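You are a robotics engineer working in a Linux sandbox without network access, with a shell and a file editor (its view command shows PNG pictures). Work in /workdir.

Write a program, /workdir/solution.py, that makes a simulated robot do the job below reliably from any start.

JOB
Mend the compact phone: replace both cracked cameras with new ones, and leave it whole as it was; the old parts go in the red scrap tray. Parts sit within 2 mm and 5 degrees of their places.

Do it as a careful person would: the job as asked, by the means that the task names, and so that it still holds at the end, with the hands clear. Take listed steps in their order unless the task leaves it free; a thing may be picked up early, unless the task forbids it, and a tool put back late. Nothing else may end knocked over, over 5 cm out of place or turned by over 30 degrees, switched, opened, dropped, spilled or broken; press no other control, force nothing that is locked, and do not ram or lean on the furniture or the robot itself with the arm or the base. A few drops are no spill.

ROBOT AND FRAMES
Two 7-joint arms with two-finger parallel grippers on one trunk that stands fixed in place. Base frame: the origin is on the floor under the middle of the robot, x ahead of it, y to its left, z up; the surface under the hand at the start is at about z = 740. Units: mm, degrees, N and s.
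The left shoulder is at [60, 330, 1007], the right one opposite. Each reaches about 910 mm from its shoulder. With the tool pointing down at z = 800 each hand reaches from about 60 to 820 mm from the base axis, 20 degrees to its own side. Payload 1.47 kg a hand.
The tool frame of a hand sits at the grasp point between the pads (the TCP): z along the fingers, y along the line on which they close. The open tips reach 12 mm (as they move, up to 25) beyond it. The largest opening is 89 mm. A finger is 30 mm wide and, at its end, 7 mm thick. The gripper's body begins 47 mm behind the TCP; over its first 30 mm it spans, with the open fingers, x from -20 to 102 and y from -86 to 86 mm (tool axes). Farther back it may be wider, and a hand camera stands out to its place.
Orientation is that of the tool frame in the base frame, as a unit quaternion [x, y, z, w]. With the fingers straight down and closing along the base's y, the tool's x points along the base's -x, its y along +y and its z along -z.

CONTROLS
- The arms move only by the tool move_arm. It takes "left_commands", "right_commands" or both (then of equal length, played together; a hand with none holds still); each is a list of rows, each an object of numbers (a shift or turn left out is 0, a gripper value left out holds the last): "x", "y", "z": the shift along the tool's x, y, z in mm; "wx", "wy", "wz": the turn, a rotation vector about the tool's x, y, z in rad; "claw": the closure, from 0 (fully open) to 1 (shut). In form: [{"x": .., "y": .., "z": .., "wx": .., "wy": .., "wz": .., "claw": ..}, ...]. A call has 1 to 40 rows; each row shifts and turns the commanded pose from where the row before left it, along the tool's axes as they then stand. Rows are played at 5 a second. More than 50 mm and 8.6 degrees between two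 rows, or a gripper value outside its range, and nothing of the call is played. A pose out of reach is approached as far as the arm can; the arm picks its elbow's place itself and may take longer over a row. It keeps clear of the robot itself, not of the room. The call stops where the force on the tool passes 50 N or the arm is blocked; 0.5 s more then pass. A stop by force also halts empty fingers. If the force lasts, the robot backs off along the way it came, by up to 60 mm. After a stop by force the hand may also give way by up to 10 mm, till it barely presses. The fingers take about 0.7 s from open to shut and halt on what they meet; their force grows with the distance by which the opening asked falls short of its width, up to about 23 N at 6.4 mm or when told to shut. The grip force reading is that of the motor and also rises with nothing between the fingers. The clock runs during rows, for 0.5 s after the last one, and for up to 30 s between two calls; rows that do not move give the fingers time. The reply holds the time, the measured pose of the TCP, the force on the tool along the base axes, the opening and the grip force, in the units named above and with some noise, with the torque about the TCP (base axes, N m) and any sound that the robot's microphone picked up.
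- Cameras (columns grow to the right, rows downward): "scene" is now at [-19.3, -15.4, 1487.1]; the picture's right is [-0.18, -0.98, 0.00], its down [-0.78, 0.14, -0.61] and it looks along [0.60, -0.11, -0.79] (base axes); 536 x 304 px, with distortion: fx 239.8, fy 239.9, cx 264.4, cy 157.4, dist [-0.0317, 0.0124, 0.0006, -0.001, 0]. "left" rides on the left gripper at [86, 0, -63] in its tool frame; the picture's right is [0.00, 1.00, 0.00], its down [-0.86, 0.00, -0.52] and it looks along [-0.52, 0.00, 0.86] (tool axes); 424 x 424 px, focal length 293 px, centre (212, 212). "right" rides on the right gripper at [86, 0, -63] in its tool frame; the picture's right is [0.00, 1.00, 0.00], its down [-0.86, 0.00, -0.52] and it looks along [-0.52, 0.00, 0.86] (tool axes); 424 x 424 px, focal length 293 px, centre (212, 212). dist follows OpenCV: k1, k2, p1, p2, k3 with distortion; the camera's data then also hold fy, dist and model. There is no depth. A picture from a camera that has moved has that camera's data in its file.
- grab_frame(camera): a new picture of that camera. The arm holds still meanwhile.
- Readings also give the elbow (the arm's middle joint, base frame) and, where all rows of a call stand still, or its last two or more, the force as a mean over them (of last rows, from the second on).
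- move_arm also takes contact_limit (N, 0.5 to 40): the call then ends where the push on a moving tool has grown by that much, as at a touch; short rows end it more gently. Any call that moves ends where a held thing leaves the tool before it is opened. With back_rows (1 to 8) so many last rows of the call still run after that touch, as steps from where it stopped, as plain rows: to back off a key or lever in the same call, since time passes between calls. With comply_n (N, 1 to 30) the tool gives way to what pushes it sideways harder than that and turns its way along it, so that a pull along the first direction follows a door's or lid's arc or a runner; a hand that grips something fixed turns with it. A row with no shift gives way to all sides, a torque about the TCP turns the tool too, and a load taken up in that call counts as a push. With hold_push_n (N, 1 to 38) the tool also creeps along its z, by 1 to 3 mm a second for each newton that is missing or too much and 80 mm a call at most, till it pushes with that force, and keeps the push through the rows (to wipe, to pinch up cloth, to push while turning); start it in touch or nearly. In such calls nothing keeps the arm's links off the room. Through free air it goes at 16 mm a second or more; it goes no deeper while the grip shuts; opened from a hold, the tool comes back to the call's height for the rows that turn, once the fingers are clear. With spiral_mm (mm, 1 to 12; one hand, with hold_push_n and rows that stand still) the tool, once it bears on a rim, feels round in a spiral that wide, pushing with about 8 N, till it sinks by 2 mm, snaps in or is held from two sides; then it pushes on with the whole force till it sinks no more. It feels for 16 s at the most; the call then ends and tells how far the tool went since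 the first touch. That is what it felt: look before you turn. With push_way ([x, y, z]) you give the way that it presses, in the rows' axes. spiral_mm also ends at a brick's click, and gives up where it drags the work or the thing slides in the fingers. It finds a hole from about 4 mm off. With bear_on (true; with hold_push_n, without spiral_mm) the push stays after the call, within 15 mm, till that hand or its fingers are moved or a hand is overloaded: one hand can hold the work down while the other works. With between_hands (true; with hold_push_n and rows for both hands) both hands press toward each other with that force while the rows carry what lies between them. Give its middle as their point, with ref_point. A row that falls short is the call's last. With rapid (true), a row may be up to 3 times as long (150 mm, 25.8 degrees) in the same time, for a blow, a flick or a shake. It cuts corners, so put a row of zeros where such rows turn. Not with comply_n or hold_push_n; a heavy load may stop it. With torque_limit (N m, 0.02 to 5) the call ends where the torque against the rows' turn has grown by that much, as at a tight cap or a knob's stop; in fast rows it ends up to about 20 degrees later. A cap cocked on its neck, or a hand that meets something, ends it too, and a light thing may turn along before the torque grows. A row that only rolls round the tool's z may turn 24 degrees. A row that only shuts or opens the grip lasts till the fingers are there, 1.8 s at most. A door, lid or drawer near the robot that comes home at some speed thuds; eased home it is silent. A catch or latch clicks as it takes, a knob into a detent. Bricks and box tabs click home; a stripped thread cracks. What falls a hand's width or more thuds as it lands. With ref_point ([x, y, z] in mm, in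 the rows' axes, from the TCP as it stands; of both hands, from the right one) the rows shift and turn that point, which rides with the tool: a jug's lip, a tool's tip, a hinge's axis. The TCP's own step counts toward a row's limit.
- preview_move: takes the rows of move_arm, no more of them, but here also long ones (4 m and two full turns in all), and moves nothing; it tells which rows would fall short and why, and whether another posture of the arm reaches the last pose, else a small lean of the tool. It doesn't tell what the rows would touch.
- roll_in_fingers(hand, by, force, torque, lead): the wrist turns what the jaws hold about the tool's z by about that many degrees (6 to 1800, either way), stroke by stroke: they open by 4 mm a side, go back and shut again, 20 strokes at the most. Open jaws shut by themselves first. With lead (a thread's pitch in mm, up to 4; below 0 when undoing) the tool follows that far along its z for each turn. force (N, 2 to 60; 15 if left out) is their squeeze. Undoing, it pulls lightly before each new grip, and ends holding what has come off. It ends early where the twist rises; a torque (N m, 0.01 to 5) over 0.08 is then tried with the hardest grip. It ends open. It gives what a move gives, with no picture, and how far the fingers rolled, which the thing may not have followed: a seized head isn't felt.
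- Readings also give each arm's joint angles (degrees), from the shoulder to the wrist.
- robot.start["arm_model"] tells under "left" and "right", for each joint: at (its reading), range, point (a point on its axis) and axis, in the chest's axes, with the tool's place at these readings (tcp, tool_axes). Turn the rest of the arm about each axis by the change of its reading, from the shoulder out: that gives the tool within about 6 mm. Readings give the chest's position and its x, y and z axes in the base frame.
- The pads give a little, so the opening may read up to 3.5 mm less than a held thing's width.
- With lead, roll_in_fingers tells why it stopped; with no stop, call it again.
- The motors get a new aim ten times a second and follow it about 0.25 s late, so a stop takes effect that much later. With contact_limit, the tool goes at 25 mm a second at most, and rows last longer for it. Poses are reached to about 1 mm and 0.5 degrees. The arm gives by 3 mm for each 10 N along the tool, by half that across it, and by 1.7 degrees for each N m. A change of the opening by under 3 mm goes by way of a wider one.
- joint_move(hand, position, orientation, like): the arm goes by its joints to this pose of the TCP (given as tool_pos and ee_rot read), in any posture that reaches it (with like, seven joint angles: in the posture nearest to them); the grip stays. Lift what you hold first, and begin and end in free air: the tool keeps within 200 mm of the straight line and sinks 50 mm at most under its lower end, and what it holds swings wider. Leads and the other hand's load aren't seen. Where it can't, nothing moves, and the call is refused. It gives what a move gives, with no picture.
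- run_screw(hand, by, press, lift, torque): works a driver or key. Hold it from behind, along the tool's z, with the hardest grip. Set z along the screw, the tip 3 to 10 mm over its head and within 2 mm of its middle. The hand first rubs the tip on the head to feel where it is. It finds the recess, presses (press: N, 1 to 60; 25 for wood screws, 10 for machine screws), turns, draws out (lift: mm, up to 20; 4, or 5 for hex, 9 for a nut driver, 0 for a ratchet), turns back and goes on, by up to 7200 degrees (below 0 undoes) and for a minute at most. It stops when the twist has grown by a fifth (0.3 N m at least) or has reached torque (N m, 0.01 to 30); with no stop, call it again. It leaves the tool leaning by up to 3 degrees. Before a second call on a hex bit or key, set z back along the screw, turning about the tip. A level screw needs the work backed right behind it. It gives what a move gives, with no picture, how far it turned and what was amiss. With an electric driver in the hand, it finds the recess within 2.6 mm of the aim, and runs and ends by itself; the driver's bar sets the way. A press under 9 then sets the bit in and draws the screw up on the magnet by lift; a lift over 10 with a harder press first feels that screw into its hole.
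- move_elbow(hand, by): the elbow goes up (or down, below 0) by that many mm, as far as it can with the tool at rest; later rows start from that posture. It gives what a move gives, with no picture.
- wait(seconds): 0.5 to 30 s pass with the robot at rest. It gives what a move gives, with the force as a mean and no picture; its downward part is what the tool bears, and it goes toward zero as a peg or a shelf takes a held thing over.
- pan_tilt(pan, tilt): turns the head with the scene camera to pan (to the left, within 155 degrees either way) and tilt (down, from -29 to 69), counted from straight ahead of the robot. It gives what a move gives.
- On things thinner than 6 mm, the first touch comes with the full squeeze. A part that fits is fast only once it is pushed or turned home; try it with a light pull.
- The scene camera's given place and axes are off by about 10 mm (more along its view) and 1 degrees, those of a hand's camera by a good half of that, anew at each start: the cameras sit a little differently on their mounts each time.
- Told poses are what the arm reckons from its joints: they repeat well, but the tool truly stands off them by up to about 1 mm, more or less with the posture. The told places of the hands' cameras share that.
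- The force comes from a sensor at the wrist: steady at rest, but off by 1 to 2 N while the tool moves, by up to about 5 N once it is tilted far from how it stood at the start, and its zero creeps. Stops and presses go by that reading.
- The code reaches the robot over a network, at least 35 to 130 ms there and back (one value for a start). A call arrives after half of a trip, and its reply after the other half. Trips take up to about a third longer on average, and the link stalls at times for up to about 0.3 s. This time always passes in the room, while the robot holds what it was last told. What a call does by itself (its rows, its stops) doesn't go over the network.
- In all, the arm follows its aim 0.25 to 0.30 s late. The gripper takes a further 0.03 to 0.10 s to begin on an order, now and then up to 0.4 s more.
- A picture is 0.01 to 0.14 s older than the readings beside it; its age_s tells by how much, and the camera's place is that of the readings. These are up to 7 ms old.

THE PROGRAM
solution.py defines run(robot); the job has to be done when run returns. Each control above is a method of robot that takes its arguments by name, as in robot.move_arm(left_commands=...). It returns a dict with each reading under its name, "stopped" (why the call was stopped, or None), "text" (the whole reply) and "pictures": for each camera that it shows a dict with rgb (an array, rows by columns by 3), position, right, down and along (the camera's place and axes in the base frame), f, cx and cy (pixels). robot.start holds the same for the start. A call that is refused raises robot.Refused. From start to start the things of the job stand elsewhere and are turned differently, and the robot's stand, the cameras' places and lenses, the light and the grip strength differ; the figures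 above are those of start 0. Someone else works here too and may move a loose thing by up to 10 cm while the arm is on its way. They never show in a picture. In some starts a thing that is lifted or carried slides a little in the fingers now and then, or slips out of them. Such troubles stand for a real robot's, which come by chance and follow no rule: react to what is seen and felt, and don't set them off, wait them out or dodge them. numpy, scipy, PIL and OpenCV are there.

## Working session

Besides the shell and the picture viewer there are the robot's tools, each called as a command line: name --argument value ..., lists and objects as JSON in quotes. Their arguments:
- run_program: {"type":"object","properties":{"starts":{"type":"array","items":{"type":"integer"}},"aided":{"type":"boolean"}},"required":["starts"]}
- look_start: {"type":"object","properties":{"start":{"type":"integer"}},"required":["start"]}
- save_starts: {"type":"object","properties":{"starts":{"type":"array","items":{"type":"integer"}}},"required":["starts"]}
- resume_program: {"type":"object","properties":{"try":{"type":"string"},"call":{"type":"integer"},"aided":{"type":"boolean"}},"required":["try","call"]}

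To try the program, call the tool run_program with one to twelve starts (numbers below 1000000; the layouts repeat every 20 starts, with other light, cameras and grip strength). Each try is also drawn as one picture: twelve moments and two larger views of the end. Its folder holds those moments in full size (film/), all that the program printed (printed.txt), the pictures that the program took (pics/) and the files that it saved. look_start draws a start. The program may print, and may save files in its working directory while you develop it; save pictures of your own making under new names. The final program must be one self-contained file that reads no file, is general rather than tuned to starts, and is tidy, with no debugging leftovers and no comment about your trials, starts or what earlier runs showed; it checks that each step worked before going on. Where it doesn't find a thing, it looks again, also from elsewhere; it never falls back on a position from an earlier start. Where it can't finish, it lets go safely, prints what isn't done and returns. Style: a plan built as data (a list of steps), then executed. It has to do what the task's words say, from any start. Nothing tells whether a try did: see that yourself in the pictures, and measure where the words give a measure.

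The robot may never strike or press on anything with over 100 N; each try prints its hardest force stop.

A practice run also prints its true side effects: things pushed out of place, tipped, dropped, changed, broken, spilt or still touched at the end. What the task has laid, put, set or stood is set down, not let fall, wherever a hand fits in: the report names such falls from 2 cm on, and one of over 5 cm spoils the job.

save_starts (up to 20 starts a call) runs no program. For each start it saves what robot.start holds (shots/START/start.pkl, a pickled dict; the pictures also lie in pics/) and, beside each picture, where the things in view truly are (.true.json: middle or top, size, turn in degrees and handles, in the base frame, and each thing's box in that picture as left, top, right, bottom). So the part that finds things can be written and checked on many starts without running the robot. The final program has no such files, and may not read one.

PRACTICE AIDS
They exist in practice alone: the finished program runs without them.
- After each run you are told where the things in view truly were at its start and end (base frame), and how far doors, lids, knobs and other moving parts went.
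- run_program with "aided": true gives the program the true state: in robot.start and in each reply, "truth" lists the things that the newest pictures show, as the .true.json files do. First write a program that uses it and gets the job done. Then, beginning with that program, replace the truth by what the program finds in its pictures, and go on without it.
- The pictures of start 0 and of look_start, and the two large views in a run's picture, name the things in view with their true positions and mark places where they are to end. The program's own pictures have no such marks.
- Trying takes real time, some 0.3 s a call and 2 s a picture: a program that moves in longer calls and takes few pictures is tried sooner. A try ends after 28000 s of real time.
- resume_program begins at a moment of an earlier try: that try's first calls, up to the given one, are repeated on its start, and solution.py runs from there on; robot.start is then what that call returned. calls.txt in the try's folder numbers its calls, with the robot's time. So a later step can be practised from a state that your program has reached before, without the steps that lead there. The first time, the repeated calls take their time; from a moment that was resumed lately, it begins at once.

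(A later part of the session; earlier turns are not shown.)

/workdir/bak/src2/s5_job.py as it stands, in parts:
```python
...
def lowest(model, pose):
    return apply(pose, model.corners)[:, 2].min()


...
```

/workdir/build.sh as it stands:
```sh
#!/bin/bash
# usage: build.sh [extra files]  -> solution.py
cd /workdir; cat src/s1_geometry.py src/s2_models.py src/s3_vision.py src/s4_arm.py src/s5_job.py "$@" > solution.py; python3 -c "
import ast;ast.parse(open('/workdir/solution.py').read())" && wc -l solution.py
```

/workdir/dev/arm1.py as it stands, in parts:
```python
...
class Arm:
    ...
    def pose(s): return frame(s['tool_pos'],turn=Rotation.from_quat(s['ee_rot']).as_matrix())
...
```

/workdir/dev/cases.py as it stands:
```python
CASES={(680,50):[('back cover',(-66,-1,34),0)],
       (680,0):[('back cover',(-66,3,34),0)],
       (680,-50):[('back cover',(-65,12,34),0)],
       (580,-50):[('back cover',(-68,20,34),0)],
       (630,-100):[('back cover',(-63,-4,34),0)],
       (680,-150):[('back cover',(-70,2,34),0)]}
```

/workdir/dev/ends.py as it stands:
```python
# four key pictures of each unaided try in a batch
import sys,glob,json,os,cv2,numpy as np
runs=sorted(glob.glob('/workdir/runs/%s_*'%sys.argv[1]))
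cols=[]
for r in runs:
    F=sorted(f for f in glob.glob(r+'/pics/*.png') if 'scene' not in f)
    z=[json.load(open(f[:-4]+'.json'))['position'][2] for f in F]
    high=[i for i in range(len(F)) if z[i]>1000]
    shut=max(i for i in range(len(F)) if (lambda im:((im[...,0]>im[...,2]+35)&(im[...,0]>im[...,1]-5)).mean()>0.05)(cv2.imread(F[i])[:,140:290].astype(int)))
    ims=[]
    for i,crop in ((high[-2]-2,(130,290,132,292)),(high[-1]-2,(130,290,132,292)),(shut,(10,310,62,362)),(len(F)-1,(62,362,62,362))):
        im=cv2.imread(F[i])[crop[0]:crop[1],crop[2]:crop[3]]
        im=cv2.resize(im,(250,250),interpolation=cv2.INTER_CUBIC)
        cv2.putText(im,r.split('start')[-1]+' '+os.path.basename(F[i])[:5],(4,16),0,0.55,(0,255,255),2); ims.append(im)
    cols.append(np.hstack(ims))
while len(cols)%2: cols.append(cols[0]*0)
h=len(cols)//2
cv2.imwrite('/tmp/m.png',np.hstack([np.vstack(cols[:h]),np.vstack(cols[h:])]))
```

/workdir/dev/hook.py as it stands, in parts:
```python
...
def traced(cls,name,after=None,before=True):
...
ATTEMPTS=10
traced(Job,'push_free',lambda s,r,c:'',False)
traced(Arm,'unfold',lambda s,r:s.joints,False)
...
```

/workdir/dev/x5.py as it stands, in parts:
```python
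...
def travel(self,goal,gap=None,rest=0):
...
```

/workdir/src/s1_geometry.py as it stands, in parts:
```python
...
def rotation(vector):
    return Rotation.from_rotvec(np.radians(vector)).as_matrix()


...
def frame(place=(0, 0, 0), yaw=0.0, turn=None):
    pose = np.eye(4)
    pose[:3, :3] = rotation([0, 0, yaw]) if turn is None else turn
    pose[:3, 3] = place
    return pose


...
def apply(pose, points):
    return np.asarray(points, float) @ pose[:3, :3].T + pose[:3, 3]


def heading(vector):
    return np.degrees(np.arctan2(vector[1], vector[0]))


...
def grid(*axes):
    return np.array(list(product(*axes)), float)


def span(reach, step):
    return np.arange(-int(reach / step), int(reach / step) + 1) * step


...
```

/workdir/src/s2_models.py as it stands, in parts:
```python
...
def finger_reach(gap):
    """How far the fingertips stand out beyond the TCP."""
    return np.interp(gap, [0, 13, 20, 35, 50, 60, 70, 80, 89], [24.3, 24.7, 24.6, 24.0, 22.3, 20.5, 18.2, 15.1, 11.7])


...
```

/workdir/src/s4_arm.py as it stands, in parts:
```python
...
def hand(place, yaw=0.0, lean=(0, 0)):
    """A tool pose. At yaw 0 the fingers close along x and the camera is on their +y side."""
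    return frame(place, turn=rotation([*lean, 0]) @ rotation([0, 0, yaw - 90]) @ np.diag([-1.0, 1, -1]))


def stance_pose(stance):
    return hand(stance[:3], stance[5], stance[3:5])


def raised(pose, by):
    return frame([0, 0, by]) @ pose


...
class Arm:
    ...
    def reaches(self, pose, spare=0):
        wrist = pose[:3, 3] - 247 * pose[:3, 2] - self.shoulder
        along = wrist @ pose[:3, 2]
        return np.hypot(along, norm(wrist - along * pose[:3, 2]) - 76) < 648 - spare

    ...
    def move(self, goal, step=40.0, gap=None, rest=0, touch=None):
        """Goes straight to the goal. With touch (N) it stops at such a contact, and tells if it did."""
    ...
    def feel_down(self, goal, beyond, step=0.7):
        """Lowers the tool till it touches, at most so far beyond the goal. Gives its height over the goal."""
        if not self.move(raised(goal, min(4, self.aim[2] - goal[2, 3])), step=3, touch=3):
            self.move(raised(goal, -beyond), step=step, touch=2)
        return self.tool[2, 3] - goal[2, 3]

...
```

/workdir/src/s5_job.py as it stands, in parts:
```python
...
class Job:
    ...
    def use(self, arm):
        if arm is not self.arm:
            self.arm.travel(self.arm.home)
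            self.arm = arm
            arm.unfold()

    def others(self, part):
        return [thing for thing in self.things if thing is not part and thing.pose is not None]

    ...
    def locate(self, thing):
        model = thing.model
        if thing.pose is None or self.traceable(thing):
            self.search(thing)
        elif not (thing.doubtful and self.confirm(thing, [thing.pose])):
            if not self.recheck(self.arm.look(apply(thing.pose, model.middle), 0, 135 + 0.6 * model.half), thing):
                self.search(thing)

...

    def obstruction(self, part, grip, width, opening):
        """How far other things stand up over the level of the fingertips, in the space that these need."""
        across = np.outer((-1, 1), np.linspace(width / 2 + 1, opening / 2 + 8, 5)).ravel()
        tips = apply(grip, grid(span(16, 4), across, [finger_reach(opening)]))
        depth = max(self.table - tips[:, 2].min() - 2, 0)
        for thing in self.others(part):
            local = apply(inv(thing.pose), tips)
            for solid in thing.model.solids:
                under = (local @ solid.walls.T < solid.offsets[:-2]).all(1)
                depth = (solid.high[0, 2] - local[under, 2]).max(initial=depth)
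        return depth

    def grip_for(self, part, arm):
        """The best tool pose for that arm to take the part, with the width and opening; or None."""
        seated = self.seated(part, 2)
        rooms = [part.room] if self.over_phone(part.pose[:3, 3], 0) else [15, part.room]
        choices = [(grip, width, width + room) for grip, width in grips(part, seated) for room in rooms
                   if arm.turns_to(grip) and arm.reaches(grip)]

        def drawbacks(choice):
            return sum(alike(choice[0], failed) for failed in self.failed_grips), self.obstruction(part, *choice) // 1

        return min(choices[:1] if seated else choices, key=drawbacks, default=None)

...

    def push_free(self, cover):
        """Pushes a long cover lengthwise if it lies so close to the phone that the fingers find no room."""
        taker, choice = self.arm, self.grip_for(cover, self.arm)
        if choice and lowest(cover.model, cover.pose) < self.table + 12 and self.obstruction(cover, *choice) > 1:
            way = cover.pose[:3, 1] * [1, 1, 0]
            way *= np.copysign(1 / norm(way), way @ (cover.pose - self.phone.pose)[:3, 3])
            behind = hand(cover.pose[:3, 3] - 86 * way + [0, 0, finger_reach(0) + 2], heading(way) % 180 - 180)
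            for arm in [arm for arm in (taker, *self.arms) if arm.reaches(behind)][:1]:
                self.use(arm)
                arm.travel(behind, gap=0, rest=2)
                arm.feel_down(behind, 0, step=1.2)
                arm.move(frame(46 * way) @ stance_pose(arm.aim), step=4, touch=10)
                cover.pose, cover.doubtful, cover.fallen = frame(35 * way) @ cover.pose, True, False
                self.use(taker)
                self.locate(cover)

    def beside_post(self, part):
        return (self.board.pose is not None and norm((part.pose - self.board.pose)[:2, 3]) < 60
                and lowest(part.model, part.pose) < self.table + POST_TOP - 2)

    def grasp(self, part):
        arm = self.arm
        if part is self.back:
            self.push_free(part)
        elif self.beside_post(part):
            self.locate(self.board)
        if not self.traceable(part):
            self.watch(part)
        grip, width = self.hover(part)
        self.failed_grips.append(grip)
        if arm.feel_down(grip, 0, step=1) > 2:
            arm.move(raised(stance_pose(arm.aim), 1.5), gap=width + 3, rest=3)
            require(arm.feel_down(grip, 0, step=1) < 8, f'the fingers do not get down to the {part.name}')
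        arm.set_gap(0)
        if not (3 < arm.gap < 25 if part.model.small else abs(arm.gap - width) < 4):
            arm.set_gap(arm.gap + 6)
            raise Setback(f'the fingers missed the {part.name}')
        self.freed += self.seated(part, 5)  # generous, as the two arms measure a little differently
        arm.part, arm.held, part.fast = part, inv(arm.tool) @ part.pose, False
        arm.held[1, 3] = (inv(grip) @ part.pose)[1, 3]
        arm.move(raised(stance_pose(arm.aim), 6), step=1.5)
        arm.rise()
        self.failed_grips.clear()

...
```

```bash
cd /workdir; python3 - <<'E'
p='src/s5_job.py'; s=open(p).read()
old=s[s.index("    def obstruction(self"):s.index("    def grip_for(self")]
new='''    def standing(self, part, points):
        """How far other things stand up over each of these points."""
        heights = np.zeros(len(points))
        for thing in self.others(part):
            local = apply(inv(thing.pose), points)
            for solid in thing.model.solids:
                under = (local @ solid.walls.T < solid.offsets[:-2]).all(1)
                heights = np.maximum(heights, under * (solid.high[0, 2] - local[:, 2]))
        return heights

    def obstruction(self, part, grip, width, opening):
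        """How far other things stand up over the level of the fingertips, in the space that these need."""
        across = np.outer((-1, 1), np.linspace(width / 2 + 1, opening / 2 + 8, 5)).ravel()
        tips = apply(grip, grid(span(16, 4), across, [finger_reach(opening)]))
        return max(self.table - tips[:, 2].min() - 2, self.standing(part, tips).max())

'''
s=s.replace(old,new)
old=s[s.index("    def push_free(self"):s.index("    def beside_post(self")]
new='''    def drag_free(self, cover):
        """Drags a cover aside under shut fingers if it lies so close to other things that open ones find no room."""
        taker, choice = self.arm, self.grip_for(cover, self.arm)
        if choice and lowest(cover.model, cover.pose) < self.table + 12 and self.obstruction(cover, *choice) > 1:
            level = frame([*cover.pose[:2, 3], self.table], heading(cover.pose[:3, 0]))
            around = apply(level, grid(span(56, 8), span(72, 12), [0]))
            shift = min((frame(rotation([0, 0, yaw]) @ [24, 0, 0]) for yaw in range(0, 360, 30)),
                        key=lambda shift: self.standing(cover, apply(shift, around)).sum())
            top = raised(hand(apply(cover.pose, cover.button)), finger_reach(0))
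            for arm in [arm for arm in (taker, *self.arms) if arm.reaches(top) and arm.reaches(shift @ top)][:1]:
                self.use(arm)
                arm.travel(top, gap=0, rest=2)
                arm.feel_down(top, 3, step=1.2)
                arm.move(shift @ raised(stance_pose(arm.aim), -1), step=4, touch=10)
                cover.pose, cover.doubtful, cover.fallen = shift @ cover.pose, True, False
                self.use(taker)
                self.locate(cover)

'''
s=s.replace(old,new).replace("self.push_free(part)","self.drag_free(part)")
open(p,'w').write(s)
h=open('dev/hook.py').read().replace("traced(Job,'push_free',lambda s,r,c:'',False)","traced(Job,'drag_free',lambda s,r,c:'')")
open('dev/hook.py','w').write(h)
E
./build.sh dev/hook.py dev/x5.py dev/cases.py
```

```text
1496 solution.py
```

run_program --starts '[361,362,363,367,370,373]' --aided true

```text
start 361: the program ran to its end; ended at 421 s after 254 calls; force stops 0; side effects: none; picture: runs/056_start361/film.png
truly, at the start (base frame, mm): fresh camera middle [618.0, -360.0, 755.0], turned -57.0 degrees; fresh camera middle [660.0, -333.0, 755.0], turned -57.0 degrees; back cover middle [630.0, -100.0, 771.0], turned -90.0 degrees; mend scrap top [680.0, 135.0, 744.0], turned -90.0 degrees; spares board middle [641.0, -350.0, 745.0], turned -57.0 degrees; red scrap tray middle [680.0, 135.0, 750.0], turned -90.0 degrees
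truly, at the end (base frame, mm): grey battery middle [630.0, -92.0, 769.0], turned -90.0 degrees; fresh camera middle [618.0, -360.0, 755.0], turned -57.0 degrees; fresh camera middle [660.0, -333.0, 755.0], turned -57.0 degrees; antenna cover middle [630.0, -141.0, 770.0], turned -90.0 degrees; back cover middle [566.0, -104.0, 750.0], turned -91.0 degrees; mend scrap top [680.0, 135.0, 744.0], turned -90.0 degrees; front cover middle [538.0, 410.0, 749.0], turned -90.0 degrees; back shell middle [525.0, 615.0, 745.0], turned -90.0 degrees; number keypad middle [620.0, 446.0, 754.0], turned -90.0 degrees; screen window middle [620.0, 378.0, 752.0], turned -90.0 degrees; fascia parts board middle [610.0, 410.0, 745.0], turned -90.0 degrees; spares board middle [641.0, -350.0, 745.0], turned -57.0 degrees
DROP back cover (-63, -4, 34)
take off the back cover: the back cover slipped out of the fingers
take off the back cover: the fingers do not get down to the back cover
Not done: take off the back cover; take off the antenna cover; scrap the first cracked camera; scrap the second cracked camera; see that the battery is fast; fit the first new camera; fit the second new camera; fit the antenna cover; fit the back cover; see that the first cracked camera is in the tray; see that the second cracked camera is in the tray
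cpu 61 clock   421  pics 70

start 362: the program ran to its end; ended at 435 s after 254 calls; force stops 0; side effects: none; picture: runs/056_start362/film.png
truly, at the start (base frame, mm): fresh camera middle [522.0, -247.0, 755.0], turned -80.0 degrees; fresh camera middle [572.0, -238.0, 755.0], turned -80.0 degrees; back cover middle [680.0, -50.0, 771.0], turned -90.0 degrees; mend scrap top [730.0, 185.0, 744.0], turned -90.0 degrees; spares board middle [548.0, -247.0, 745.0], turned -80.0 degrees; red scrap tray middle [730.0, 185.0, 750.0], turned -90.0 degrees; front cover middle [588.0, 460.0, 749.0], turned -90.0 degrees
truly, at the end (base frame, mm): grey battery middle [680.0, -42.0, 769.0], turned -90.0 degrees; antenna cover middle [680.0, -91.0, 770.0], turned -90.0 degrees; back cover middle [617.0, -37.0, 750.0], turned -91.0 degrees; mend scrap top [730.0, 185.0, 744.0], turned -90.0 degrees; front cover middle [588.0, 460.0, 749.0], turned -90.0 degrees; spares board middle [548.0, -247.0, 745.0], turned -80.0 degrees
DROP back cover (-65, 12, 34)
take off the back cover: the back cover slipped out of the fingers
take off the back cover: the fingers do not get down to the back cover
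Not done: take off the back cover; take off the antenna cover; scrap the first cracked camera; scrap the second cracked camera; see that the battery is fast; fit the first new camera; fit the second new camera; fit the antenna cover; fit the back cover; see that the first cracked camera is in the tray; see that the second cracked camera is in the tray
cpu 63 clock   435  pics 70

start 363: the program ran to its end; ended at 502 s after 348 calls; force stops 0; side effects: none; picture: runs/056_start363/film.png
truly, at the start (base frame, mm): fresh camera middle [527.0, -85.0, 755.0], turned -84.0 degrees; fresh camera middle [577.0, -80.0, 755.0], turned -84.0 degrees; back cover middle [680.0, 50.0, 771.0], turned -90.0 degrees; mend scrap top [730.0, 285.0, 744.0], turned -90.0 degrees; spares board middle [553.0, -87.0, 745.0], turned -84.0 degrees; red scrap tray middle [730.0, 285.0, 750.0], turned -90.0 degrees
truly, at the end (base frame, mm): grey battery middle [680.0, 58.0, 769.0], turned -90.0 degrees; antenna cover middle [680.0, 9.0, 770.0], turned -90.0 degrees; back cover middle [680.0, 50.0, 771.0], turned -90.0 degrees; mend scrap top [730.0, 285.0, 744.0], turned -90.0 degrees; front cover middle [588.0, 560.0, 749.0], turned -90.0 degrees
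take off the back cover: the back cover slipped out of the fingers
fit the antenna cover: the antenna cover lies out of reach
The phone is mended.
cpu 44 clock   502  pics 89

start 367: the program ran to its end; ended at 484 s after 356 calls; force stops 0; side effects: none; picture: runs/056_start367/film.png
truly, at the start (base frame, mm): fresh camera middle [633.0, -324.0, 755.0], turned -111.0 degrees; fresh camera middle [679.0, -342.0, 755.0], turned -111.0 degrees; back cover middle [680.0, -150.0, 771.0], turned -90.0 degrees; cracked camera middle [667.0, -197.0, 771.0], turned -90.0 degrees; mend scrap top [730.0, 85.0, 744.0], turned -90.0 degrees; spares board middle [654.0, -338.0, 745.0], turned -111.0 degrees; red scrap tray middle [730.0, 85.0, 750.0], turned -90.0 degrees; screen window middle [670.0, 328.0, 752.0], turned -90.0 degrees; front cover middle [588.0, 360.0, 749.0], turned -90.0 degrees; call keypad middle [745.0, 318.0, 754.0], turned -90.0 degrees
truly, at the end (base frame, mm): back cover middle [680.0, -150.0, 771.0], turned -90.0 degrees; cracked camera middle [703.0, 63.0, 748.0], turned -149.0 degrees; mend scrap top [730.0, 85.0, 744.0], turned -90.0 degrees; front cover middle [588.0, 360.0, 749.0], turned -90.0 degrees; back shell middle [575.0, 565.0, 745.0], turned -90.0 degrees
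DROP back cover (-70, 2, 34)
take off the back cover: the back cover slipped out of the fingers
take off the back cover: the fingers do not get down to the back cover
fit the back cover: the fingers missed the back cover
The phone is mended.
cpu 41 clock   484  pics 90

start 370: the program ran to its end; ended at 433 s after 326 calls; force stops 0; side effects: none; picture: runs/056_start370/film.png
truly, at the start (base frame, mm): fresh camera middle [574.0, -154.0, 755.0], turned -67.0 degrees; fresh camera middle [620.0, -134.0, 755.0], turned -67.0 degrees; back cover middle [680.0, 0.0, 771.0], turned -90.0 degrees; mend scrap top [730.0, 235.0, 744.0], turned -90.0 degrees; spares board middle [599.0, -148.0, 745.0], turned -67.0 degrees; red scrap tray middle [730.0, 235.0, 750.0], turned -90.0 degrees
truly, at the end (base frame, mm): antenna cover middle [680.0, -41.0, 770.0], turned -90.0 degrees; back cover middle [680.0, 0.0, 771.0], turned -90.0 degrees; cracked camera middle [702.0, 213.0, 748.0], turned -139.0 degrees; cracked camera middle [700.0, 265.0, 748.0], turned -90.0 degrees; mend scrap top [730.0, 235.0, 744.0], turned -90.0 degrees; front cover middle [588.0, 510.0, 749.0], turned -90.0 degrees
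DROP back cover (-66, 3, 34)
take off the back cover: the back cover slipped out of the fingers
The phone is mended.
cpu 24 clock   433  pics 76

start 373: the program ran to its end; ended at 426 s after 335 calls; force stops 0; side effects: none; picture: runs/056_start373/film.png
truly, at the start (base frame, mm): fresh camera middle [461.0, -170.0, 755.0], turned -57.0 degrees; fresh camera middle [503.0, -143.0, 755.0], turned -57.0 degrees; back cover middle [580.0, -50.0, 771.0], turned -90.0 degrees; mend scrap top [630.0, 185.0, 744.0], turned -90.0 degrees; spares board middle [485.0, -161.0, 745.0], turned -57.0 degrees; red scrap tray middle [630.0, 185.0, 750.0], turned -90.0 degrees
truly, at the end (base frame, mm): fresh camera middle [567.0, -97.0, 771.0], turned -90.0 degrees; fresh camera middle [593.0, -97.0, 771.0], turned -91.0 degrees; back cover middle [580.0, -50.0, 771.0], turned -90.0 degrees; mend scrap top [630.0, 185.0, 744.0], turned -90.0 degrees; front cover middle [488.0, 460.0, 749.0], turned -90.0 degrees; screen window middle [570.0, 428.0, 752.0], turned -90.0 degrees; number keypad middle [570.0, 496.0, 754.0], turned -90.0 degrees; fascia parts board middle [560.0, 460.0, 745.0], turned -90.0 degrees; back shell middle [475.0, 665.0, 745.0], turned -90.0 degrees; call keypad middle [645.0, 418.0, 754.0], turned -90.0 degrees; small screen middle [645.0, 488.0, 753.0], turned -90.0 degrees; spares board middle [485.0, -161.0, 745.0], turned -57.0 degrees
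DROP back cover (-68, 20, 34)
take off the back cover: the back cover slipped out of the fingers
take off the back cover: the fingers missed the back cover
The phone is mended.
cpu 34 clock   426  pics 82
```

```bash
cd /workdir; sed -n 40,85p runs/056_start361/trace.txt | cut -c1-200; echo ......; grep -n -A9 "drag_free back" runs/056_start370/trace.txt | cut -c1-200 | tail -40
```

```text
   58  lay_down [right]
   61   set_gap -> 67.9 F [0.1, -0.2, -0.3]
   63   set_gap -> 0.0 F [0.2, -0.2, -0.1]
   63   PRINT DROP back cover (-63, -4, 34) T(567.1 -109.8 822.2 y90.2 t179.8)
   63 PRINT take off the back cover: the back cover slipped out of the fingers
   63 take_off back cover
   63  search back cover
   66      * grey battery (630.0, -92.0, 769.0) -90.0 0
   66      * antenna cover (630.0, -141.0, 770.0) -90.0 0
   66      * back cover (566.0, -104.0, 750.0) -91.0 10
   70   sightings -> back cover v16 [[0.64 T(567.7 -102.2 748.3 y-0.5 t12.0)] [0.36 T(564.0 -104.0 752.8 y-0.6 t24.0)]]
   70   sightings -> back cover v17 [[0.58 T(566.2 -104.3 747.2 y-0.5 t0.0)] [0.45 T(566.3 -102.5 748.0 y-0.1 t12.0)]]
   70   inspect -> back cover at [603.4 -94.  772. ]: [0.92 T(566.9 -104.2 745.4 y-0.6 t10.2)]
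   70   confirm -> back cover True -1.00 T(566.9 -104.2 745.4 y-0.6 t10.2)
   70  grasp back cover
   70   drag_free back cover
   82    feel_down -> 0.92 xy [0.  0.1] F [-0.1, -0.4, 0.6] gap 0.0
   89    sightings -> back cover v18 [[0.60 T(566.4 -103.8 747.3 y-0.6 t0.0)] [0.35 T(568.2 -103.8 754.1 y-0.5 t24.0)]]
   89    inspect -> back cover at [ 542.9 -104.2  745.4]: [0.97 T(567.0 -103.8 745.1 y-0.6 t10.3)]
   89    confirm -> back cover True -1.00 T(567.0 -103.8 745.1 y-0.6 t10.3)
   89   drag_free -> 
   97   recheck -> back cover v21 True 0.96 T(567.3 -104.3 745.1 y-0.5 t10.3)
  101   feel_down -> 14.02 xy [0.5 0.2] F [-0.5, -0.3, 0.8] gap 74.9
  104   feel_down -> 13.72 xy [0.1 0.3] F [-0.1, -0.4, 0.4] gap 62.9
  104 PRINT take off the back cover: the fingers do not get down to the back cover
  105 take_off back cover
  109  sightings -> back cover v22 [[0.59 T(566.7 -104.1 742.6 y-0.5 t0.0)] [0.46 T(565.6 -104.0 749.7 y-0.5 t12.0)]]
  109  inspect -> back cover at [ 567.3 -104.3  745.1]: [0.92 T(567.0 -104.0 745.4 y-0.4 t10.9)]
  109  confirm -> back cover True -1.00 T(567.0 -104.0 745.4 y-0.4 t10.9)
  109  grasp back cover
  109   drag_free back cover
  118    feel_down -> 0.82 xy [0.2 0.3] F [0.1, -0.3, 1.0] gap 0.0
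  124    sightings -> back cover v24 [[0.44 T(566.9 -103.9 750.0 y-0.5 t12.0)] [0.41 T(566.4 -101.9 747.1 y-0.5 t12.0)]]
  124    inspect -> back cover at [ 543.  -104.   745.4]: [0.92 T(567.0 -103.8 745.5 y-0.4 t10.7)]
  124    confirm -> back cover True -1.00 T(567.0 -103.8 745.5 y-0.4 t10.7)
  124   drag_free -> 
  136   recheck -> back cover v27 True 0.94 T(567.1 -103.5 745.4 y-0.5 t10.7)
  140   feel_down -> 13.14 xy [0.2 0.3] F [0.0, -0.1, 1.1] gap 75.1
  142   feel_down -> 13.14 xy [0.6 0.1] F [0.2, -0.2, 0.5] gap 63.1
  142 PRINT take off the back cover: the fingers do not get down to the back cover
  144 take_off back cover
  152  sightings -> back cover v28 [[0.51 T(567.0 -102.0 746.3 y-0.5 t12.1)] [0.46 T(565.7 -103.9 750.1 y-0.5 t12.0)]]
  152  inspect -> back cover at [ 567.1 -103.5  745.4]: [0.94 T(567.1 -103.9 745.4 y-0.5 t10.8)]
  152  confirm -> back cover True -1.00 T(567.1 -103.9 745.4 y-0.5 t10.8)
  152  grasp back cover
  152   drag_free back cover
......
34:   45   drag_free back cover
35-   45   drag_free -> 
36-   51   recheck -> back cover v14 True 0.91 T(678.9 0.0 764.7 y-0.3 t0.0) seat [-0.4 -0.3 -0.3] y-0.0 mis 0.46
37-   55   feel_down -> -0.15 xy [-0.1  0.1] F [0.5, 0.3, 0.2] gap 71.4
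38-   57   set_gap -> 60.0 F [0.1, 0.3, 0.1]
39-   58   ~ heard: pop F [0.1, 0.1, -0.7] z 793.1
40-   59  lay_down [right]
41-   63   set_gap -> 68.4 F [0.2, 0.2, 0.2]
42-   66   set_gap -> 0.0 F [0.1, 0.1, -0.2]
43-   66   PRINT DROP back cover (-66, 3, 34) T(613.3 -1.7 820.7 y90.2 t179.8)
--
55:   72   drag_free back cover
56-   82    feel_down -> 0.05 xy [0.3 0. ] F [-0.1, 0.1, 0.5] gap 0.0
57-   87       * back cover (603.0, 4.0, 745.0) -94.0 0
58-   90    sightings -> back cover v18 [[0.49 T(601.3 6.2 741.2 y-4.1 t0.0)] [0.39 T(602.0 4.0 738.7 y175.8 t0.0)]]
59-   90    inspect -> back cover at [581.9   4.2 739.2]: [0.90 T(602.0 4.3 739.2 y-4.2 t0.0)]
60-   90    confirm -> back cover True -1.00 T(602.0 4.3 739.2 y-4.2 t0.0)
61-   90   drag_free -> 
62-   96   recheck -> back cover v21 True 0.93 T(601.9 3.9 738.9 y-4.3 t0.0)
63-  100   feel_down -> 14.24 xy [0.3 0.3] F [0.0, 0.0, 0.9] gap 74.9
64-  105   feel_down -> 0.54 xy [-0.  -0.6] F [-1.0, -0.1, 0.9] gap 62.7
--
187:  383   drag_free back cover
188-  383   drag_free -> 
189-  388   recheck -> back cover v68 True 0.94 T(575.8 3.6 738.9 y-0.2 t0.0)
190-  393   feel_down -> -0.34 xy [ 0.2 -0.5] F [0.2, 0.5, 0.6] gap 74.9
191-  395   set_gap -> 60.0 F [0.2, 0.3, 0.4]
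192-  398  insert back cover
193-  402      * back cover (680.0, 0.0, 778.0) -90.0 0
194-  402   measure_held -> [0.89, 0.64, 0.72, 0.28, 0.72] 0.89 held [-0.07, 0.63, 0.73] rot [-0.2  0.4  0.1] phone T(679.1 -0.1 739.3 y-0.3 t0.0)
195-  406   feel_down -> 0.87 xy [0. 0.] F [0.2, 0.6, 2.1] gap 60.0
196-  407   set_gap -> 72.6 F [0.2, 0.3, 0.7]
```

```bash
cd /workdir; grep -n "PRINT" runs/056_start363/trace.txt; grep -n "antenna" runs/056_start363/trace.txt | cut -c1-200 | tail -60;  sed -n 34,70p runs/056_start363/trace.txt | cut -c1-200
```

```text
44:   61 PRINT take off the back cover: the back cover slipped out of the fingers
172:  342 PRINT fit the antenna cover: the antenna cover lies out of reach
233:  502 PRINT The phone is mended.
51:   74      * antenna cover (680.0, 9.0, 770.0) -90.0 0
73:  116 take_off antenna cover
74:  120  sightings -> antenna cover v25 [[0.98 T(680.1 9.2 768.1 y-0.2 t0.0)] [0.98 T(680.1 9.2 768.1 y-0.2 t0.0)]]
75:  120  inspect -> antenna cover at [680.2   9.  767.5]: [0.93 T(680.2 9.4 768.7 y-0.3 t0.7)]
76:  120  confirm -> antenna cover True -1.00 T(680.2 9.4 768.7 y-0.3 t0.7) seat [-0.   0.4  1.2] y-0.1 mis 0.48
77:  120  grasp antenna cover
78:  127   recheck -> antenna cover v28 True 0.88 T(680.1 9.3 768.3 y-0.6 t0.7) seat [-0.   0.3  0.8] y-0.4 mis 0.48
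85:  146     * antenna cover (546.0, 157.0, 742.0) -90.0 0
86:  146  recheck -> antenna cover v29 True 0.98 T(546.2 157.9 740.4 y-0.5 t0.0)
161:  321 fit_in antenna cover
162:  323  recheck -> antenna cover v59 True 0.97 T(546.0 158.0 740.5 y-0.4 t0.0)
163:  323  grasp antenna cover
164:  330      * antenna cover (611.0, 233.0, 742.0) -84.0 0
165:  330   recheck -> antenna cover v61 False 0.01 T(546.0 158.0 740.5 y-0.4 t0.0)
166:  330   search antenna cover
167:  331    sightings -> antenna cover v62 [[0.98 T(611.5 234.1 740.8 y6.2 t0.0)] [0.98 T(611.5 234.1 740.8 y6.2 t0.0)]]
168:  339    sightings -> antenna cover v63 [[0.99 T(611.7 233.7 741.1 y6.2 t0.0)] [0.99 T(611.7 233.7 741.1 y6.3 t0.0)]]
169:  339    inspect -> antenna cover at [611.5 234.1 740.8]: [0.96 T(611.7 233.6 741.0 y6.2 t0.0)]
170:  339    confirm -> antenna cover True -1.00 T(611.7 233.6 741.0 y6.2 t0.0)
172:  342 PRINT fit the antenna cover: the antenna cover lies out of reach
173:  342 fit_in antenna cover
174:  346  sightings -> antenna cover v65 [[0.99 T(611.5 233.9 740.9 y6.3 t0.0)] [0.99 T(611.5 233.9 740.9 y6.3 t0.0)]]
175:  346  inspect -> antenna cover at [611.7 233.6 741. ]: [0.81 T(611.5 233.7 741.1 y6.2 t0.0)]
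176:  346  confirm -> antenna cover True -1.00 T(611.5 233.7 741.1 y6.2 t0.0)
178:  358  grasp antenna cover
179:  362   recheck -> antenna cover v68 True 0.90 T(611.5 232.8 741.0 y6.3 t0.0)
185:  382     * antenna cover (544.0, 166.0, 742.0) -90.0 0
186:  382  recheck -> antenna cover v69 True 0.91 T(544.6 165.7 740.2 y-0.0 t0.0)
188:  392  grasp antenna cover
189:  399   recheck -> antenna cover v71 True 0.96 T(544.5 166.6 740.4 y0.1 t0.0)
192:  409  insert antenna cover
193:  414      * antenna cover (680.0, 9.0, 777.0) -90.0 0
197:  422     * antenna cover (680.0, 9.0, 771.0) -90.0 0
198:  422  recheck -> antenna cover v73 True 0.96 T(680.6 9.0 768.6 y-0.3 t0.0) seat [0.3 0.1 0.7] y-0.1 mis 0.36
199:  422  press antenna cover
201:  432  recheck -> antenna cover v74 True 0.96 T(680.2 9.5 768.4 y-0.3 t0.0) seat [-0.2  0.6  0.5] y-0.2 mis 0.71
   46   drag_free back cover
   46   drag_free -> 
   51   recheck -> back cover v14 True 0.90 T(680.2 50.0 766.4 y-0.2 t0.1) seat [-0.1  0.1  0.1] y0.0 mis 0.17
   55   feel_down -> 0.55 xy [ 0.2 -0.1] F [0.2, 0.3, 0.1] gap 71.6
   57   set_gap -> 60.0 F [0.4, 0.3, 0.1]
   59   ~ heard: pop F [0.4, -0.1, 0.0] z 795.3
   60   ~ gap 60.0 -> 54.0 at [680.2  25.  806.8]
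   60  lay_down [right]
   61   ~ STOP stopped in row 3 (right hand): the held thing left the tool; the commanded pose is now the measured one
   61   ~ gap 54.0 -> 0.0 at [663.   26.8 807.8]
   61 PRINT take off the back cover: the back cover slipped out of the fingers
   61 take_off back cover
   61  search back cover
   63      * back cover (680.0, 50.0, 772.0) -90.0 0
   68   sightings -> back cover v16 [[0.27 T(680.1 74.4 767.1 y179.8 t0.0)] [0.23 T(680.0 92.7 767.0 y-179.9 t0.0)]]
   68   sightings -> back cover v17 [[0.18 T(678.5 75.5 775.2 y-0.3 t12.0)] [0.18 T(676.1 75.6 772.9 y-0.3 t0.0)]]
   68   inspect -> back cover at [679.9 119.5 772.3]: [0.29 T(680.3 63.0 766.2 y-0.3 t4.7)]
   74      * antenna cover (680.0, 9.0, 770.0) -90.0 0
   76   sightings -> back cover v18 [[0.07 T(693.3 4.0 755.9 y-49.1 t24.0)] [0.07 T(690.1 5.8 751.0 y-41.3 t12.0)]]
   76   sightings -> back cover v19 [[0.14 T(679.6 6.6 769.0 y-0.8 t0.0)] [0.14 T(681.4 4.2 766.4 y179.4 t0.0)]]
   76   inspect -> back cover at [674.1 -39.7 772.3]: [0.13 T(680.4 8.0 767.1 y-0.5 t0.0)]
   76   confirm -> back cover False -1.00 T(663.0 51.9 784.2 y-0.1 t0.1)
   84   sightings -> back cover v20 [[0.92 T(679.8 49.9 767.3 y-0.2 t0.0)] [0.74 T(681.0 46.9 763.4 y-0.4 t0.0)]]
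   90   sightings -> back cover v21 [[0.96 T(680.3 50.0 767.3 y-0.3 t0.0)] [0.41 T(680.4 69.9 767.3 y-0.3 t0.0)]]
   90   sightings -> back cover v22 [[0.61 T(682.0 48.1 765.2 y-0.5 t0.0)] [0.31 T(691.3 44.1 749.1 y-0.4 t24.0)]]
   90   inspect -> back cover at [679.8  49.9 767.3]: [0.74 T(680.4 49.6 767.2 y-0.3 t0.0)]
   90   confirm -> back cover True -1.00 T(680.4 49.6 767.2 y-0.3 t0.0) seat [ 0.1 -0.4  0.8] y-0.1 mis 0.43
   90  grasp back cover
   90   drag_free back cover
   90   drag_free -> 
   97   recheck -> back cover v23 True 0.88 T(679.9 49.6 767.4 y-0.3 t0.0) seat [-0.4 -0.4  1.1] y-0.1 mis 0.61
  101   feel_down -> -0.11 xy [-0.2  0. ] F [0.3, 0.1, 0.2] gap 71.6
  103   set_gap -> 60.0 F [0.2, 0.1, 0.4]
  105  lay_down [right]
  112   feel_down -> -0.23 xy [0.1 0. ] F [0.4, 0.4, 0.4] gap 60.0
  113   set_gap -> 72.4 F [0.2, 0.1, 0.1]
  116     * grey battery (680.0, 58.0, 769.0) -90.0 0
```

```bash
cd /workdir; cp bak/src7/*.py src/; sed -i "s/traced(Job,'drag_free'/traced(Job,'push_free'/" dev/hook.py; ./build.sh; cmp solution.py bak/final_055.py && echo same
```

```text
1370 solution.py
same
```

run_program --starts '[410,411,412,413,414,415,416,417,418,419]'

```text
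start 410: the program ran to its end; ended at 389 s after 286 calls; force stops 0; side effects: none; picture: runs/057_start410/film.png
truly, at the start (base frame, mm): fresh camera middle [574.0, -154.0, 755.0], turned -67.0 degrees; fresh camera middle [620.0, -134.0, 755.0], turned -67.0 degrees; back cover middle [680.0, 0.0, 771.0], turned -90.0 degrees; mend scrap top [730.0, 235.0, 744.0], turned -90.0 degrees; spares board middle [599.0, -148.0, 745.0], turned -67.0 degrees; red scrap tray middle [730.0, 235.0, 750.0], turned -90.0 degrees
truly, at the end (base frame, mm): antenna cover middle [680.0, -41.0, 770.0], turned -90.0 degrees; back cover middle [680.0, 0.0, 771.0], turned -90.0 degrees; cracked camera middle [703.0, 214.0, 748.0], turned -139.0 degrees; cracked camera middle [701.0, 264.0, 748.0], turned -90.0 degrees; mend scrap top [730.0, 235.0, 744.0], turned -90.0 degrees; front cover middle [588.0, 510.0, 749.0], turned -90.0 degrees
The phone is mended.

start 411: the program ran to its end; ended at 341 s after 258 calls; force stops 0; side effects: none; picture: runs/057_start411/film.png
truly, at the start (base frame, mm): fresh camera middle [544.0, -304.0, 755.0], turned -74.0 degrees; fresh camera middle [593.0, -290.0, 755.0], turned -74.0 degrees; back cover middle [630.0, -50.0, 771.0], turned -90.0 degrees; mend scrap top [680.0, 185.0, 744.0], turned -90.0 degrees; red scrap tray middle [680.0, 185.0, 750.0], turned -90.0 degrees; spares board middle [570.0, -302.0, 745.0], turned -74.0 degrees; front cover middle [538.0, 460.0, 749.0], turned -90.0 degrees; screen window middle [620.0, 428.0, 752.0], turned -90.0 degrees; fascia parts board middle [610.0, 460.0, 745.0], turned -90.0 degrees; call keypad middle [695.0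, 418.0, 754.0], turned -90.0 degrees
truly, at the end (base frame, mm): back cover middle [630.0, -50.0, 771.0], turned -90.0 degrees; mend scrap top [680.0, 185.0, 744.0], turned -90.0 degrees; front cover middle [538.0, 460.0, 749.0], turned -90.0 degrees; spares board middle [570.0, -302.0, 745.0], turned -74.0 degrees; screen window middle [620.0, 428.0, 752.0], turned -90.0 degrees; number keypad middle [620.0, 496.0, 754.0], turned -90.0 degrees; fascia parts board middle [610.0, 460.0, 745.0], turned -90.0 degrees; back shell middle [525.0, 665.0, 745.0], turned -90.0 degrees
The phone is mended.

start 412: the program ran to its end; ended at 324 s after 263 calls; force stops 0; side effects: none; picture: runs/057_start412/film.png
truly, at the start (base frame, mm): fresh camera middle [486.0, -322.0, 755.0], turned -81.0 degrees; fresh camera middle [536.0, -315.0, 755.0], turned -81.0 degrees; back cover middle [580.0, -100.0, 771.0], turned -90.0 degrees; mend scrap top [630.0, 135.0, 744.0], turned -90.0 degrees; red scrap tray middle [630.0, 135.0, 750.0], turned -90.0 degrees; spares board middle [512.0, -323.0, 745.0], turned -81.0 degrees; screen window middle [570.0, 378.0, 752.0], turned -90.0 degrees; front cover middle [488.0, 410.0, 749.0], turned -90.0 degrees; call keypad middle [645.0, 368.0, 754.0], turned -90.0 degrees; fascia parts board middle [560.0, 410.0, 745.0], turned -90.0 degrees; number keypad middle [570.0, 446.0, 754.0], turned -90.0 degrees
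truly, at the end (base frame, mm): back cover middle [580.0, -100.0, 771.0], turned -90.0 degrees; mend scrap top [630.0, 135.0, 744.0], turned -90.0 degrees; front cover middle [488.0, 410.0, 749.0], turned -90.0 degrees; spares board middle [512.0, -323.0, 745.0], turned -81.0 degrees; number keypad middle [570.0, 446.0, 754.0], turned -90.0 degrees; screen window middle [570.0, 378.0, 752.0], turned -90.0 degrees; fascia parts board middle [560.0, 410.0, 745.0], turned -90.0 degrees; back shell middle [475.0, 615.0, 745.0], turned -90.0 degrees; small screen middle [645.0, 438.0, 753.0], turned -90.0 degrees; call keypad middle [645.0, 368.0, 754.0], turned -90.0 degrees
The phone is mended.

start 413: the program ran to its end; ended at 346 s after 262 calls; force stops 0; side effects: none; picture: runs/057_start413/film.png
truly, at the start (base frame, mm): fresh camera middle [461.0, -170.0, 755.0], turned -57.0 degrees; fresh camera middle [503.0, -143.0, 755.0], turned -57.0 degrees; back cover middle [580.0, -50.0, 771.0], turned -90.0 degrees; cracked camera middle [567.0, -97.0, 771.0], turned -90.0 degrees; cracked camera middle [593.0, -97.0, 771.0], turned -90.0 degrees; mend scrap top [630.0, 185.0, 744.0], turned -90.0 degrees; spares board middle [485.0, -161.0, 745.0], turned -57.0 degrees; red scrap tray middle [630.0, 185.0, 750.0], turned -90.0 degrees; screen window middle [570.0, 428.0, 752.0], turned -90.0 degrees; front cover middle [488.0, 460.0, 749.0], turned -90.0 degrees; compact phone leaflet middle [823.0, -181.0, 873.0], turned -83.0 degrees; call keypad middle [645.0, 418.0, 754.0], turned -90.0 degrees; fascia parts board middle [560.0, 460.0, 745.0], turned -90.0 degrees; number keypad middle [570.0, 496.0, 754.0], turned -90.0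 degrees
truly, at the end (base frame, mm): back cover middle [580.0, -50.0, 771.0], turned -90.0 degrees; mend scrap top [630.0, 185.0, 744.0], turned -90.0 degrees; front cover middle [488.0, 460.0, 749.0], turned -90.0 degrees; screen window middle [570.0, 428.0, 752.0], turned -90.0 degrees; number keypad middle [570.0, 496.0, 754.0], turned -90.0 degrees; fascia parts board middle [560.0, 460.0, 745.0], turned -90.0 degrees; back shell middle [475.0, 665.0, 745.0], turned -90.0 degrees; call keypad middle [645.0, 418.0, 754.0], turned -90.0 degrees; small screen middle [645.0, 488.0, 753.0], turned -90.0 degrees; spares board middle [485.0, -161.0, 745.0], turned -57.0 degrees
The phone is mended.

start 414: the program ran to its end; ended at 317 s after 260 calls; force stops 0; side effects: none; picture: runs/057_start414/film.png
truly, at the start (base frame, mm): fresh camera middle [611.0, -339.0, 755.0], turned -83.0 degrees; fresh camera middle [660.0, -332.0, 755.0], turned -83.0 degrees; back cover middle [580.0, -150.0, 771.0], turned -90.0 degrees; mend scrap top [630.0, 85.0, 744.0], turned -90.0 degrees; red scrap tray middle [630.0, 85.0, 750.0], turned -90.0 degrees; spares board middle [636.0, -340.0, 745.0], turned -83.0 degrees
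truly, at the end (base frame, mm): back cover middle [580.0, -150.0, 771.0], turned -90.0 degrees; mend scrap top [630.0, 85.0, 744.0], turned -90.0 degrees; front cover middle [488.0, 360.0, 749.0], turned -90.0 degrees; back shell middle [475.0, 565.0, 745.0], turned -90.0 degrees; number keypad middle [570.0, 396.0, 754.0], turned -90.0 degrees; fascia parts board middle [560.0, 360.0, 745.0], turned -90.0 degrees; screen window middle [570.0, 328.0, 752.0], turned -90.0 degrees; small screen middle [645.0, 388.0, 753.0], turned -90.0 degrees; spares board middle [636.0, -340.0, 745.0], turned -83.0 degrees; call keypad middle [645.0, 318.0, 754.0], turned -90.0 degrees
The phone is mended.

start 415: the program ran to its end; ended at 340 s after 263 calls; force stops 0; side effects: none; picture: runs/057_start415/film.png
truly, at the start (base frame, mm): fresh camera middle [623.0, -372.0, 755.0], turned -106.0 degrees; fresh camera middle [671.0, -385.0, 755.0], turned -106.0 degrees; back cover middle [630.0, -150.0, 771.0], turned -90.0 degrees; mend scrap top [680.0, 85.0, 744.0], turned -90.0 degrees; red scrap tray middle [680.0, 85.0, 750.0], turned -90.0 degrees; front cover middle [538.0, 360.0, 749.0], turned -90.0 degrees; screen window middle [620.0, 328.0, 752.0], turned -90.0 degrees; spares board middle [646.0, -383.0, 745.0], turned -106.0 degrees; fascia parts board middle [610.0, 360.0, 745.0], turned -90.0 degrees; call keypad middle [695.0, 318.0, 754.0], turned -90.0 degrees
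truly, at the end (base frame, mm): back cover middle [630.0, -150.0, 771.0], turned -90.0 degrees; mend scrap top [680.0, 85.0, 744.0], turned -90.0 degrees; front cover middle [538.0, 360.0, 749.0], turned -90.0 degrees; back shell middle [525.0, 565.0, 745.0], turned -90.0 degrees; number keypad middle [620.0, 396.0, 754.0], turned -90.0 degrees; fascia parts board middle [610.0, 360.0, 745.0], turned -90.0 degrees; screen window middle [620.0, 328.0, 752.0], turned -90.0 degrees; spares board middle [646.0, -383.0, 745.0], turned -106.0 degrees
The phone is mended.

start 416: the program ran to its end; ended at 322 s after 261 calls; force stops 0; side effects: none; picture: runs/057_start416/film.png
truly, at the start (base frame, mm): fresh camera middle [604.0, -234.0, 755.0], turned -73.0 degrees; fresh camera middle [652.0, -219.0, 755.0], turned -73.0 degrees; back cover middle [680.0, -50.0, 771.0], turned -90.0 degrees; mend scrap top [730.0, 185.0, 744.0], turned -90.0 degrees; spares board middle [630.0, -231.0, 745.0], turned -73.0 degrees
truly, at the end (base frame, mm): fresh camera middle [667.0, -97.0, 771.0], turned -90.0 degrees; fresh camera middle [693.0, -97.0, 771.0], turned -91.0 degrees; back cover middle [680.0, -50.0, 771.0], turned -90.0 degrees; mend scrap top [731.0, 186.0, 744.0], turned -90.0 degrees; front cover middle [588.0, 460.0, 749.0], turned -90.0 degrees
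The phone is mended.

start 417: the program ran to its end; ended at 405 s after 312 calls; force stops 0; side effects: none; picture: runs/057_start417/film.png
truly, at the start (base frame, mm): fresh camera middle [569.0, -188.0, 755.0], turned -59.0 degrees; fresh camera middle [612.0, -163.0, 755.0], turned -59.0 degrees; back cover middle [680.0, -50.0, 771.0], turned -90.0 degrees; mend scrap top [730.0, 185.0, 744.0], turned -90.0 degrees; spares board middle [593.0, -180.0, 745.0], turned -59.0 degrees
truly, at the end (base frame, mm): fresh camera middle [667.0, -97.0, 771.0], turned -90.0 degrees; fresh camera middle [693.0, -97.0, 771.0], turned -89.0 degrees; back cover middle [680.0, -50.0, 771.0], turned -90.0 degrees; mend scrap top [730.0, 185.0, 744.0], turned -90.0 degrees; front cover middle [588.0, 460.0, 749.0], turned -90.0 degrees
fit the antenna cover: the fingers missed the antenna cover
The phone is mended.

start 418: the program ran to its end; ended at 327 s after 258 calls; force stops 0; side effects: none; picture: runs/057_start418/film.png
truly, at the start (base frame, mm): fresh camera middle [601.0, -201.0, 755.0], turned -97.0 degrees; fresh camera middle [651.0, -207.0, 755.0], turned -97.0 degrees; back cover middle [580.0, -50.0, 771.0], turned -90.0 degrees; cracked camera middle [567.0, -97.0, 771.0], turned -90.0 degrees; cracked camera middle [593.0, -97.0, 771.0], turned -90.0 degrees; mend scrap top [630.0, 185.0, 744.0], turned -90.0 degrees; red scrap tray middle [630.0, 185.0, 750.0], turned -90.0 degrees; spares board middle [625.0, -209.0, 745.0], turned -97.0 degrees; screen window middle [570.0, 428.0, 752.0], turned -90.0 degrees; compact phone leaflet middle [852.0, 13.0, 873.0], turned -99.0 degrees; front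 cover middle [488.0, 460.0, 749.0], turned -90.0 degrees
truly, at the end (base frame, mm): fresh camera middle [567.0, -97.0, 771.0], turned -90.0 degrees; back cover middle [580.0, -50.0, 771.0], turned -90.0 degrees; cracked camera middle [604.0, 164.0, 748.0], turned -138.0 degrees; cracked camera middle [604.0, 200.0, 748.0], turned -136.0 degrees; mend scrap top [630.0, 185.0, 744.0], turned -90.0 degrees; front cover middle [488.0, 460.0, 749.0], turned -90.0 degrees; screen window middle [570.0, 428.0, 752.0], turned -90.0 degrees; number keypad middle [570.0, 496.0, 754.0], turned -90.0 degrees; fascia parts board middle [560.0, 460.0, 745.0], turned -90.0 degrees; back shell middle [475.0, 665.0, 745.0], turned -90.0 degrees; call keypad middle [645.0, 418.0, 754.0], turned -90.0 degrees; small screen middle [645.0, 488.0, 753.0], turned -90.0 degrees
The phone is mended.

start 419: the program ran to its end; ended at 368 s after 296 calls; force stops 0; side effects: none; picture: runs/057_start419/film.png
truly, at the start (base frame, mm): fresh camera middle [593.0, -282.0, 755.0], turned -57.0 degrees; fresh camera middle [635.0, -255.0, 755.0], turned -57.0 degrees; back cover middle [630.0, -100.0, 771.0], turned -90.0 degrees; mend scrap top [680.0, 135.0, 744.0], turned -90.0 degrees; spares board middle [617.0, -272.0, 745.0], turned -57.0 degrees; red scrap tray middle [680.0, 135.0, 750.0], turned -90.0 degrees
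truly, at the end (base frame, mm): fresh camera middle [617.0, -147.0, 771.0], turned -90.0 degrees; fresh camera middle [643.0, -147.0, 771.0], turned -90.0 degrees; back cover middle [630.0, -100.0, 771.0], turned -90.0 degrees; mend scrap top [680.0, 135.0, 744.0], turned -90.0 degrees; front cover middle [538.0, 410.0, 749.0], turned -90.0 degrees; back shell middle [525.0, 615.0, 745.0], turned -90.0 degrees; number keypad middle [620.0, 446.0, 754.0], turned -90.0 degrees; screen window middle [620.0, 378.0, 752.0], turned -90.0 degrees; fascia parts board middle [610.0, 410.0, 745.0], turned -90.0 degrees; spares board middle [617.0, -272.0, 745.0], turned -57.0 degrees
fit the second new camera: the new camera has moved in the fingers
The phone is mended.
```

```bash
cd /workdir; python3 dev/ends.py 057; for s in 410 417 419; do echo $s; ls runs/057_start$s/pics/*.png | xargs -n1 basename | sed 's/.png//; s/_right/r/; s/_left/l/' | tr '\n' ' '; echo; done
```

```text
410
000l 000r 000_scene 005r 008r 010r 012r 015r 017r 020r 022r 025r 027r 030r 032r 035r 037r 041r 057r 060r 062r 066r 082r 084r 086r 089r 091r 095r 104r 113r 115r 117r 119r 123r 138r 143l 146l 155l 163l 168r 170r 174r 185r 192r 203r 205r 207r 211r 221r 229r 240r 242r 244r 247r 258r 265r 277r 279r 281r 284r 295r 303r 315r 317r 319r 322r 324r 
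417
000l 000r 000_scene 006r 008r 010r 013r 015r 018r 021r 023r 026r 028r 031r 033r 036r 038r 042r 058r 060r 062r 066r 082r 084r 086r 089r 091r 095r 104r 113r 115r 117r 119r 123r 132r 140r 143r 145r 148r 159r 167r 178r 180r 182r 185r 197r 204r 214r 216r 218r 221r 230r 232r 235r 237r 239r 241r 244r 247r 261r 263r 266r 277r 285r 296r 298r 300r 303r 306r 316r 324r 336r 339r 341r 343r 345r 347r 349r 351r 
419
000l 000r 000_scene 005r 008r 010r 012r 015r 017r 020r 022r 025r 027r 030r 032r 035r 037r 040r 057r 059r 061r 065r 081r 083r 086r 088r 091r 094r 104r 112r 114r 117r 119r 122r 132r 140r 142r 144r 147r 159r 166r 176r 178r 181r 184r 195r 204r 206r 209r 220r 228r 238r 241r 243r 245r 248r 259r 267r 277r 279r 281r 284r 287r 298r 305r 319r 321r 323r 325r 327r 329r 331r 334r 
```

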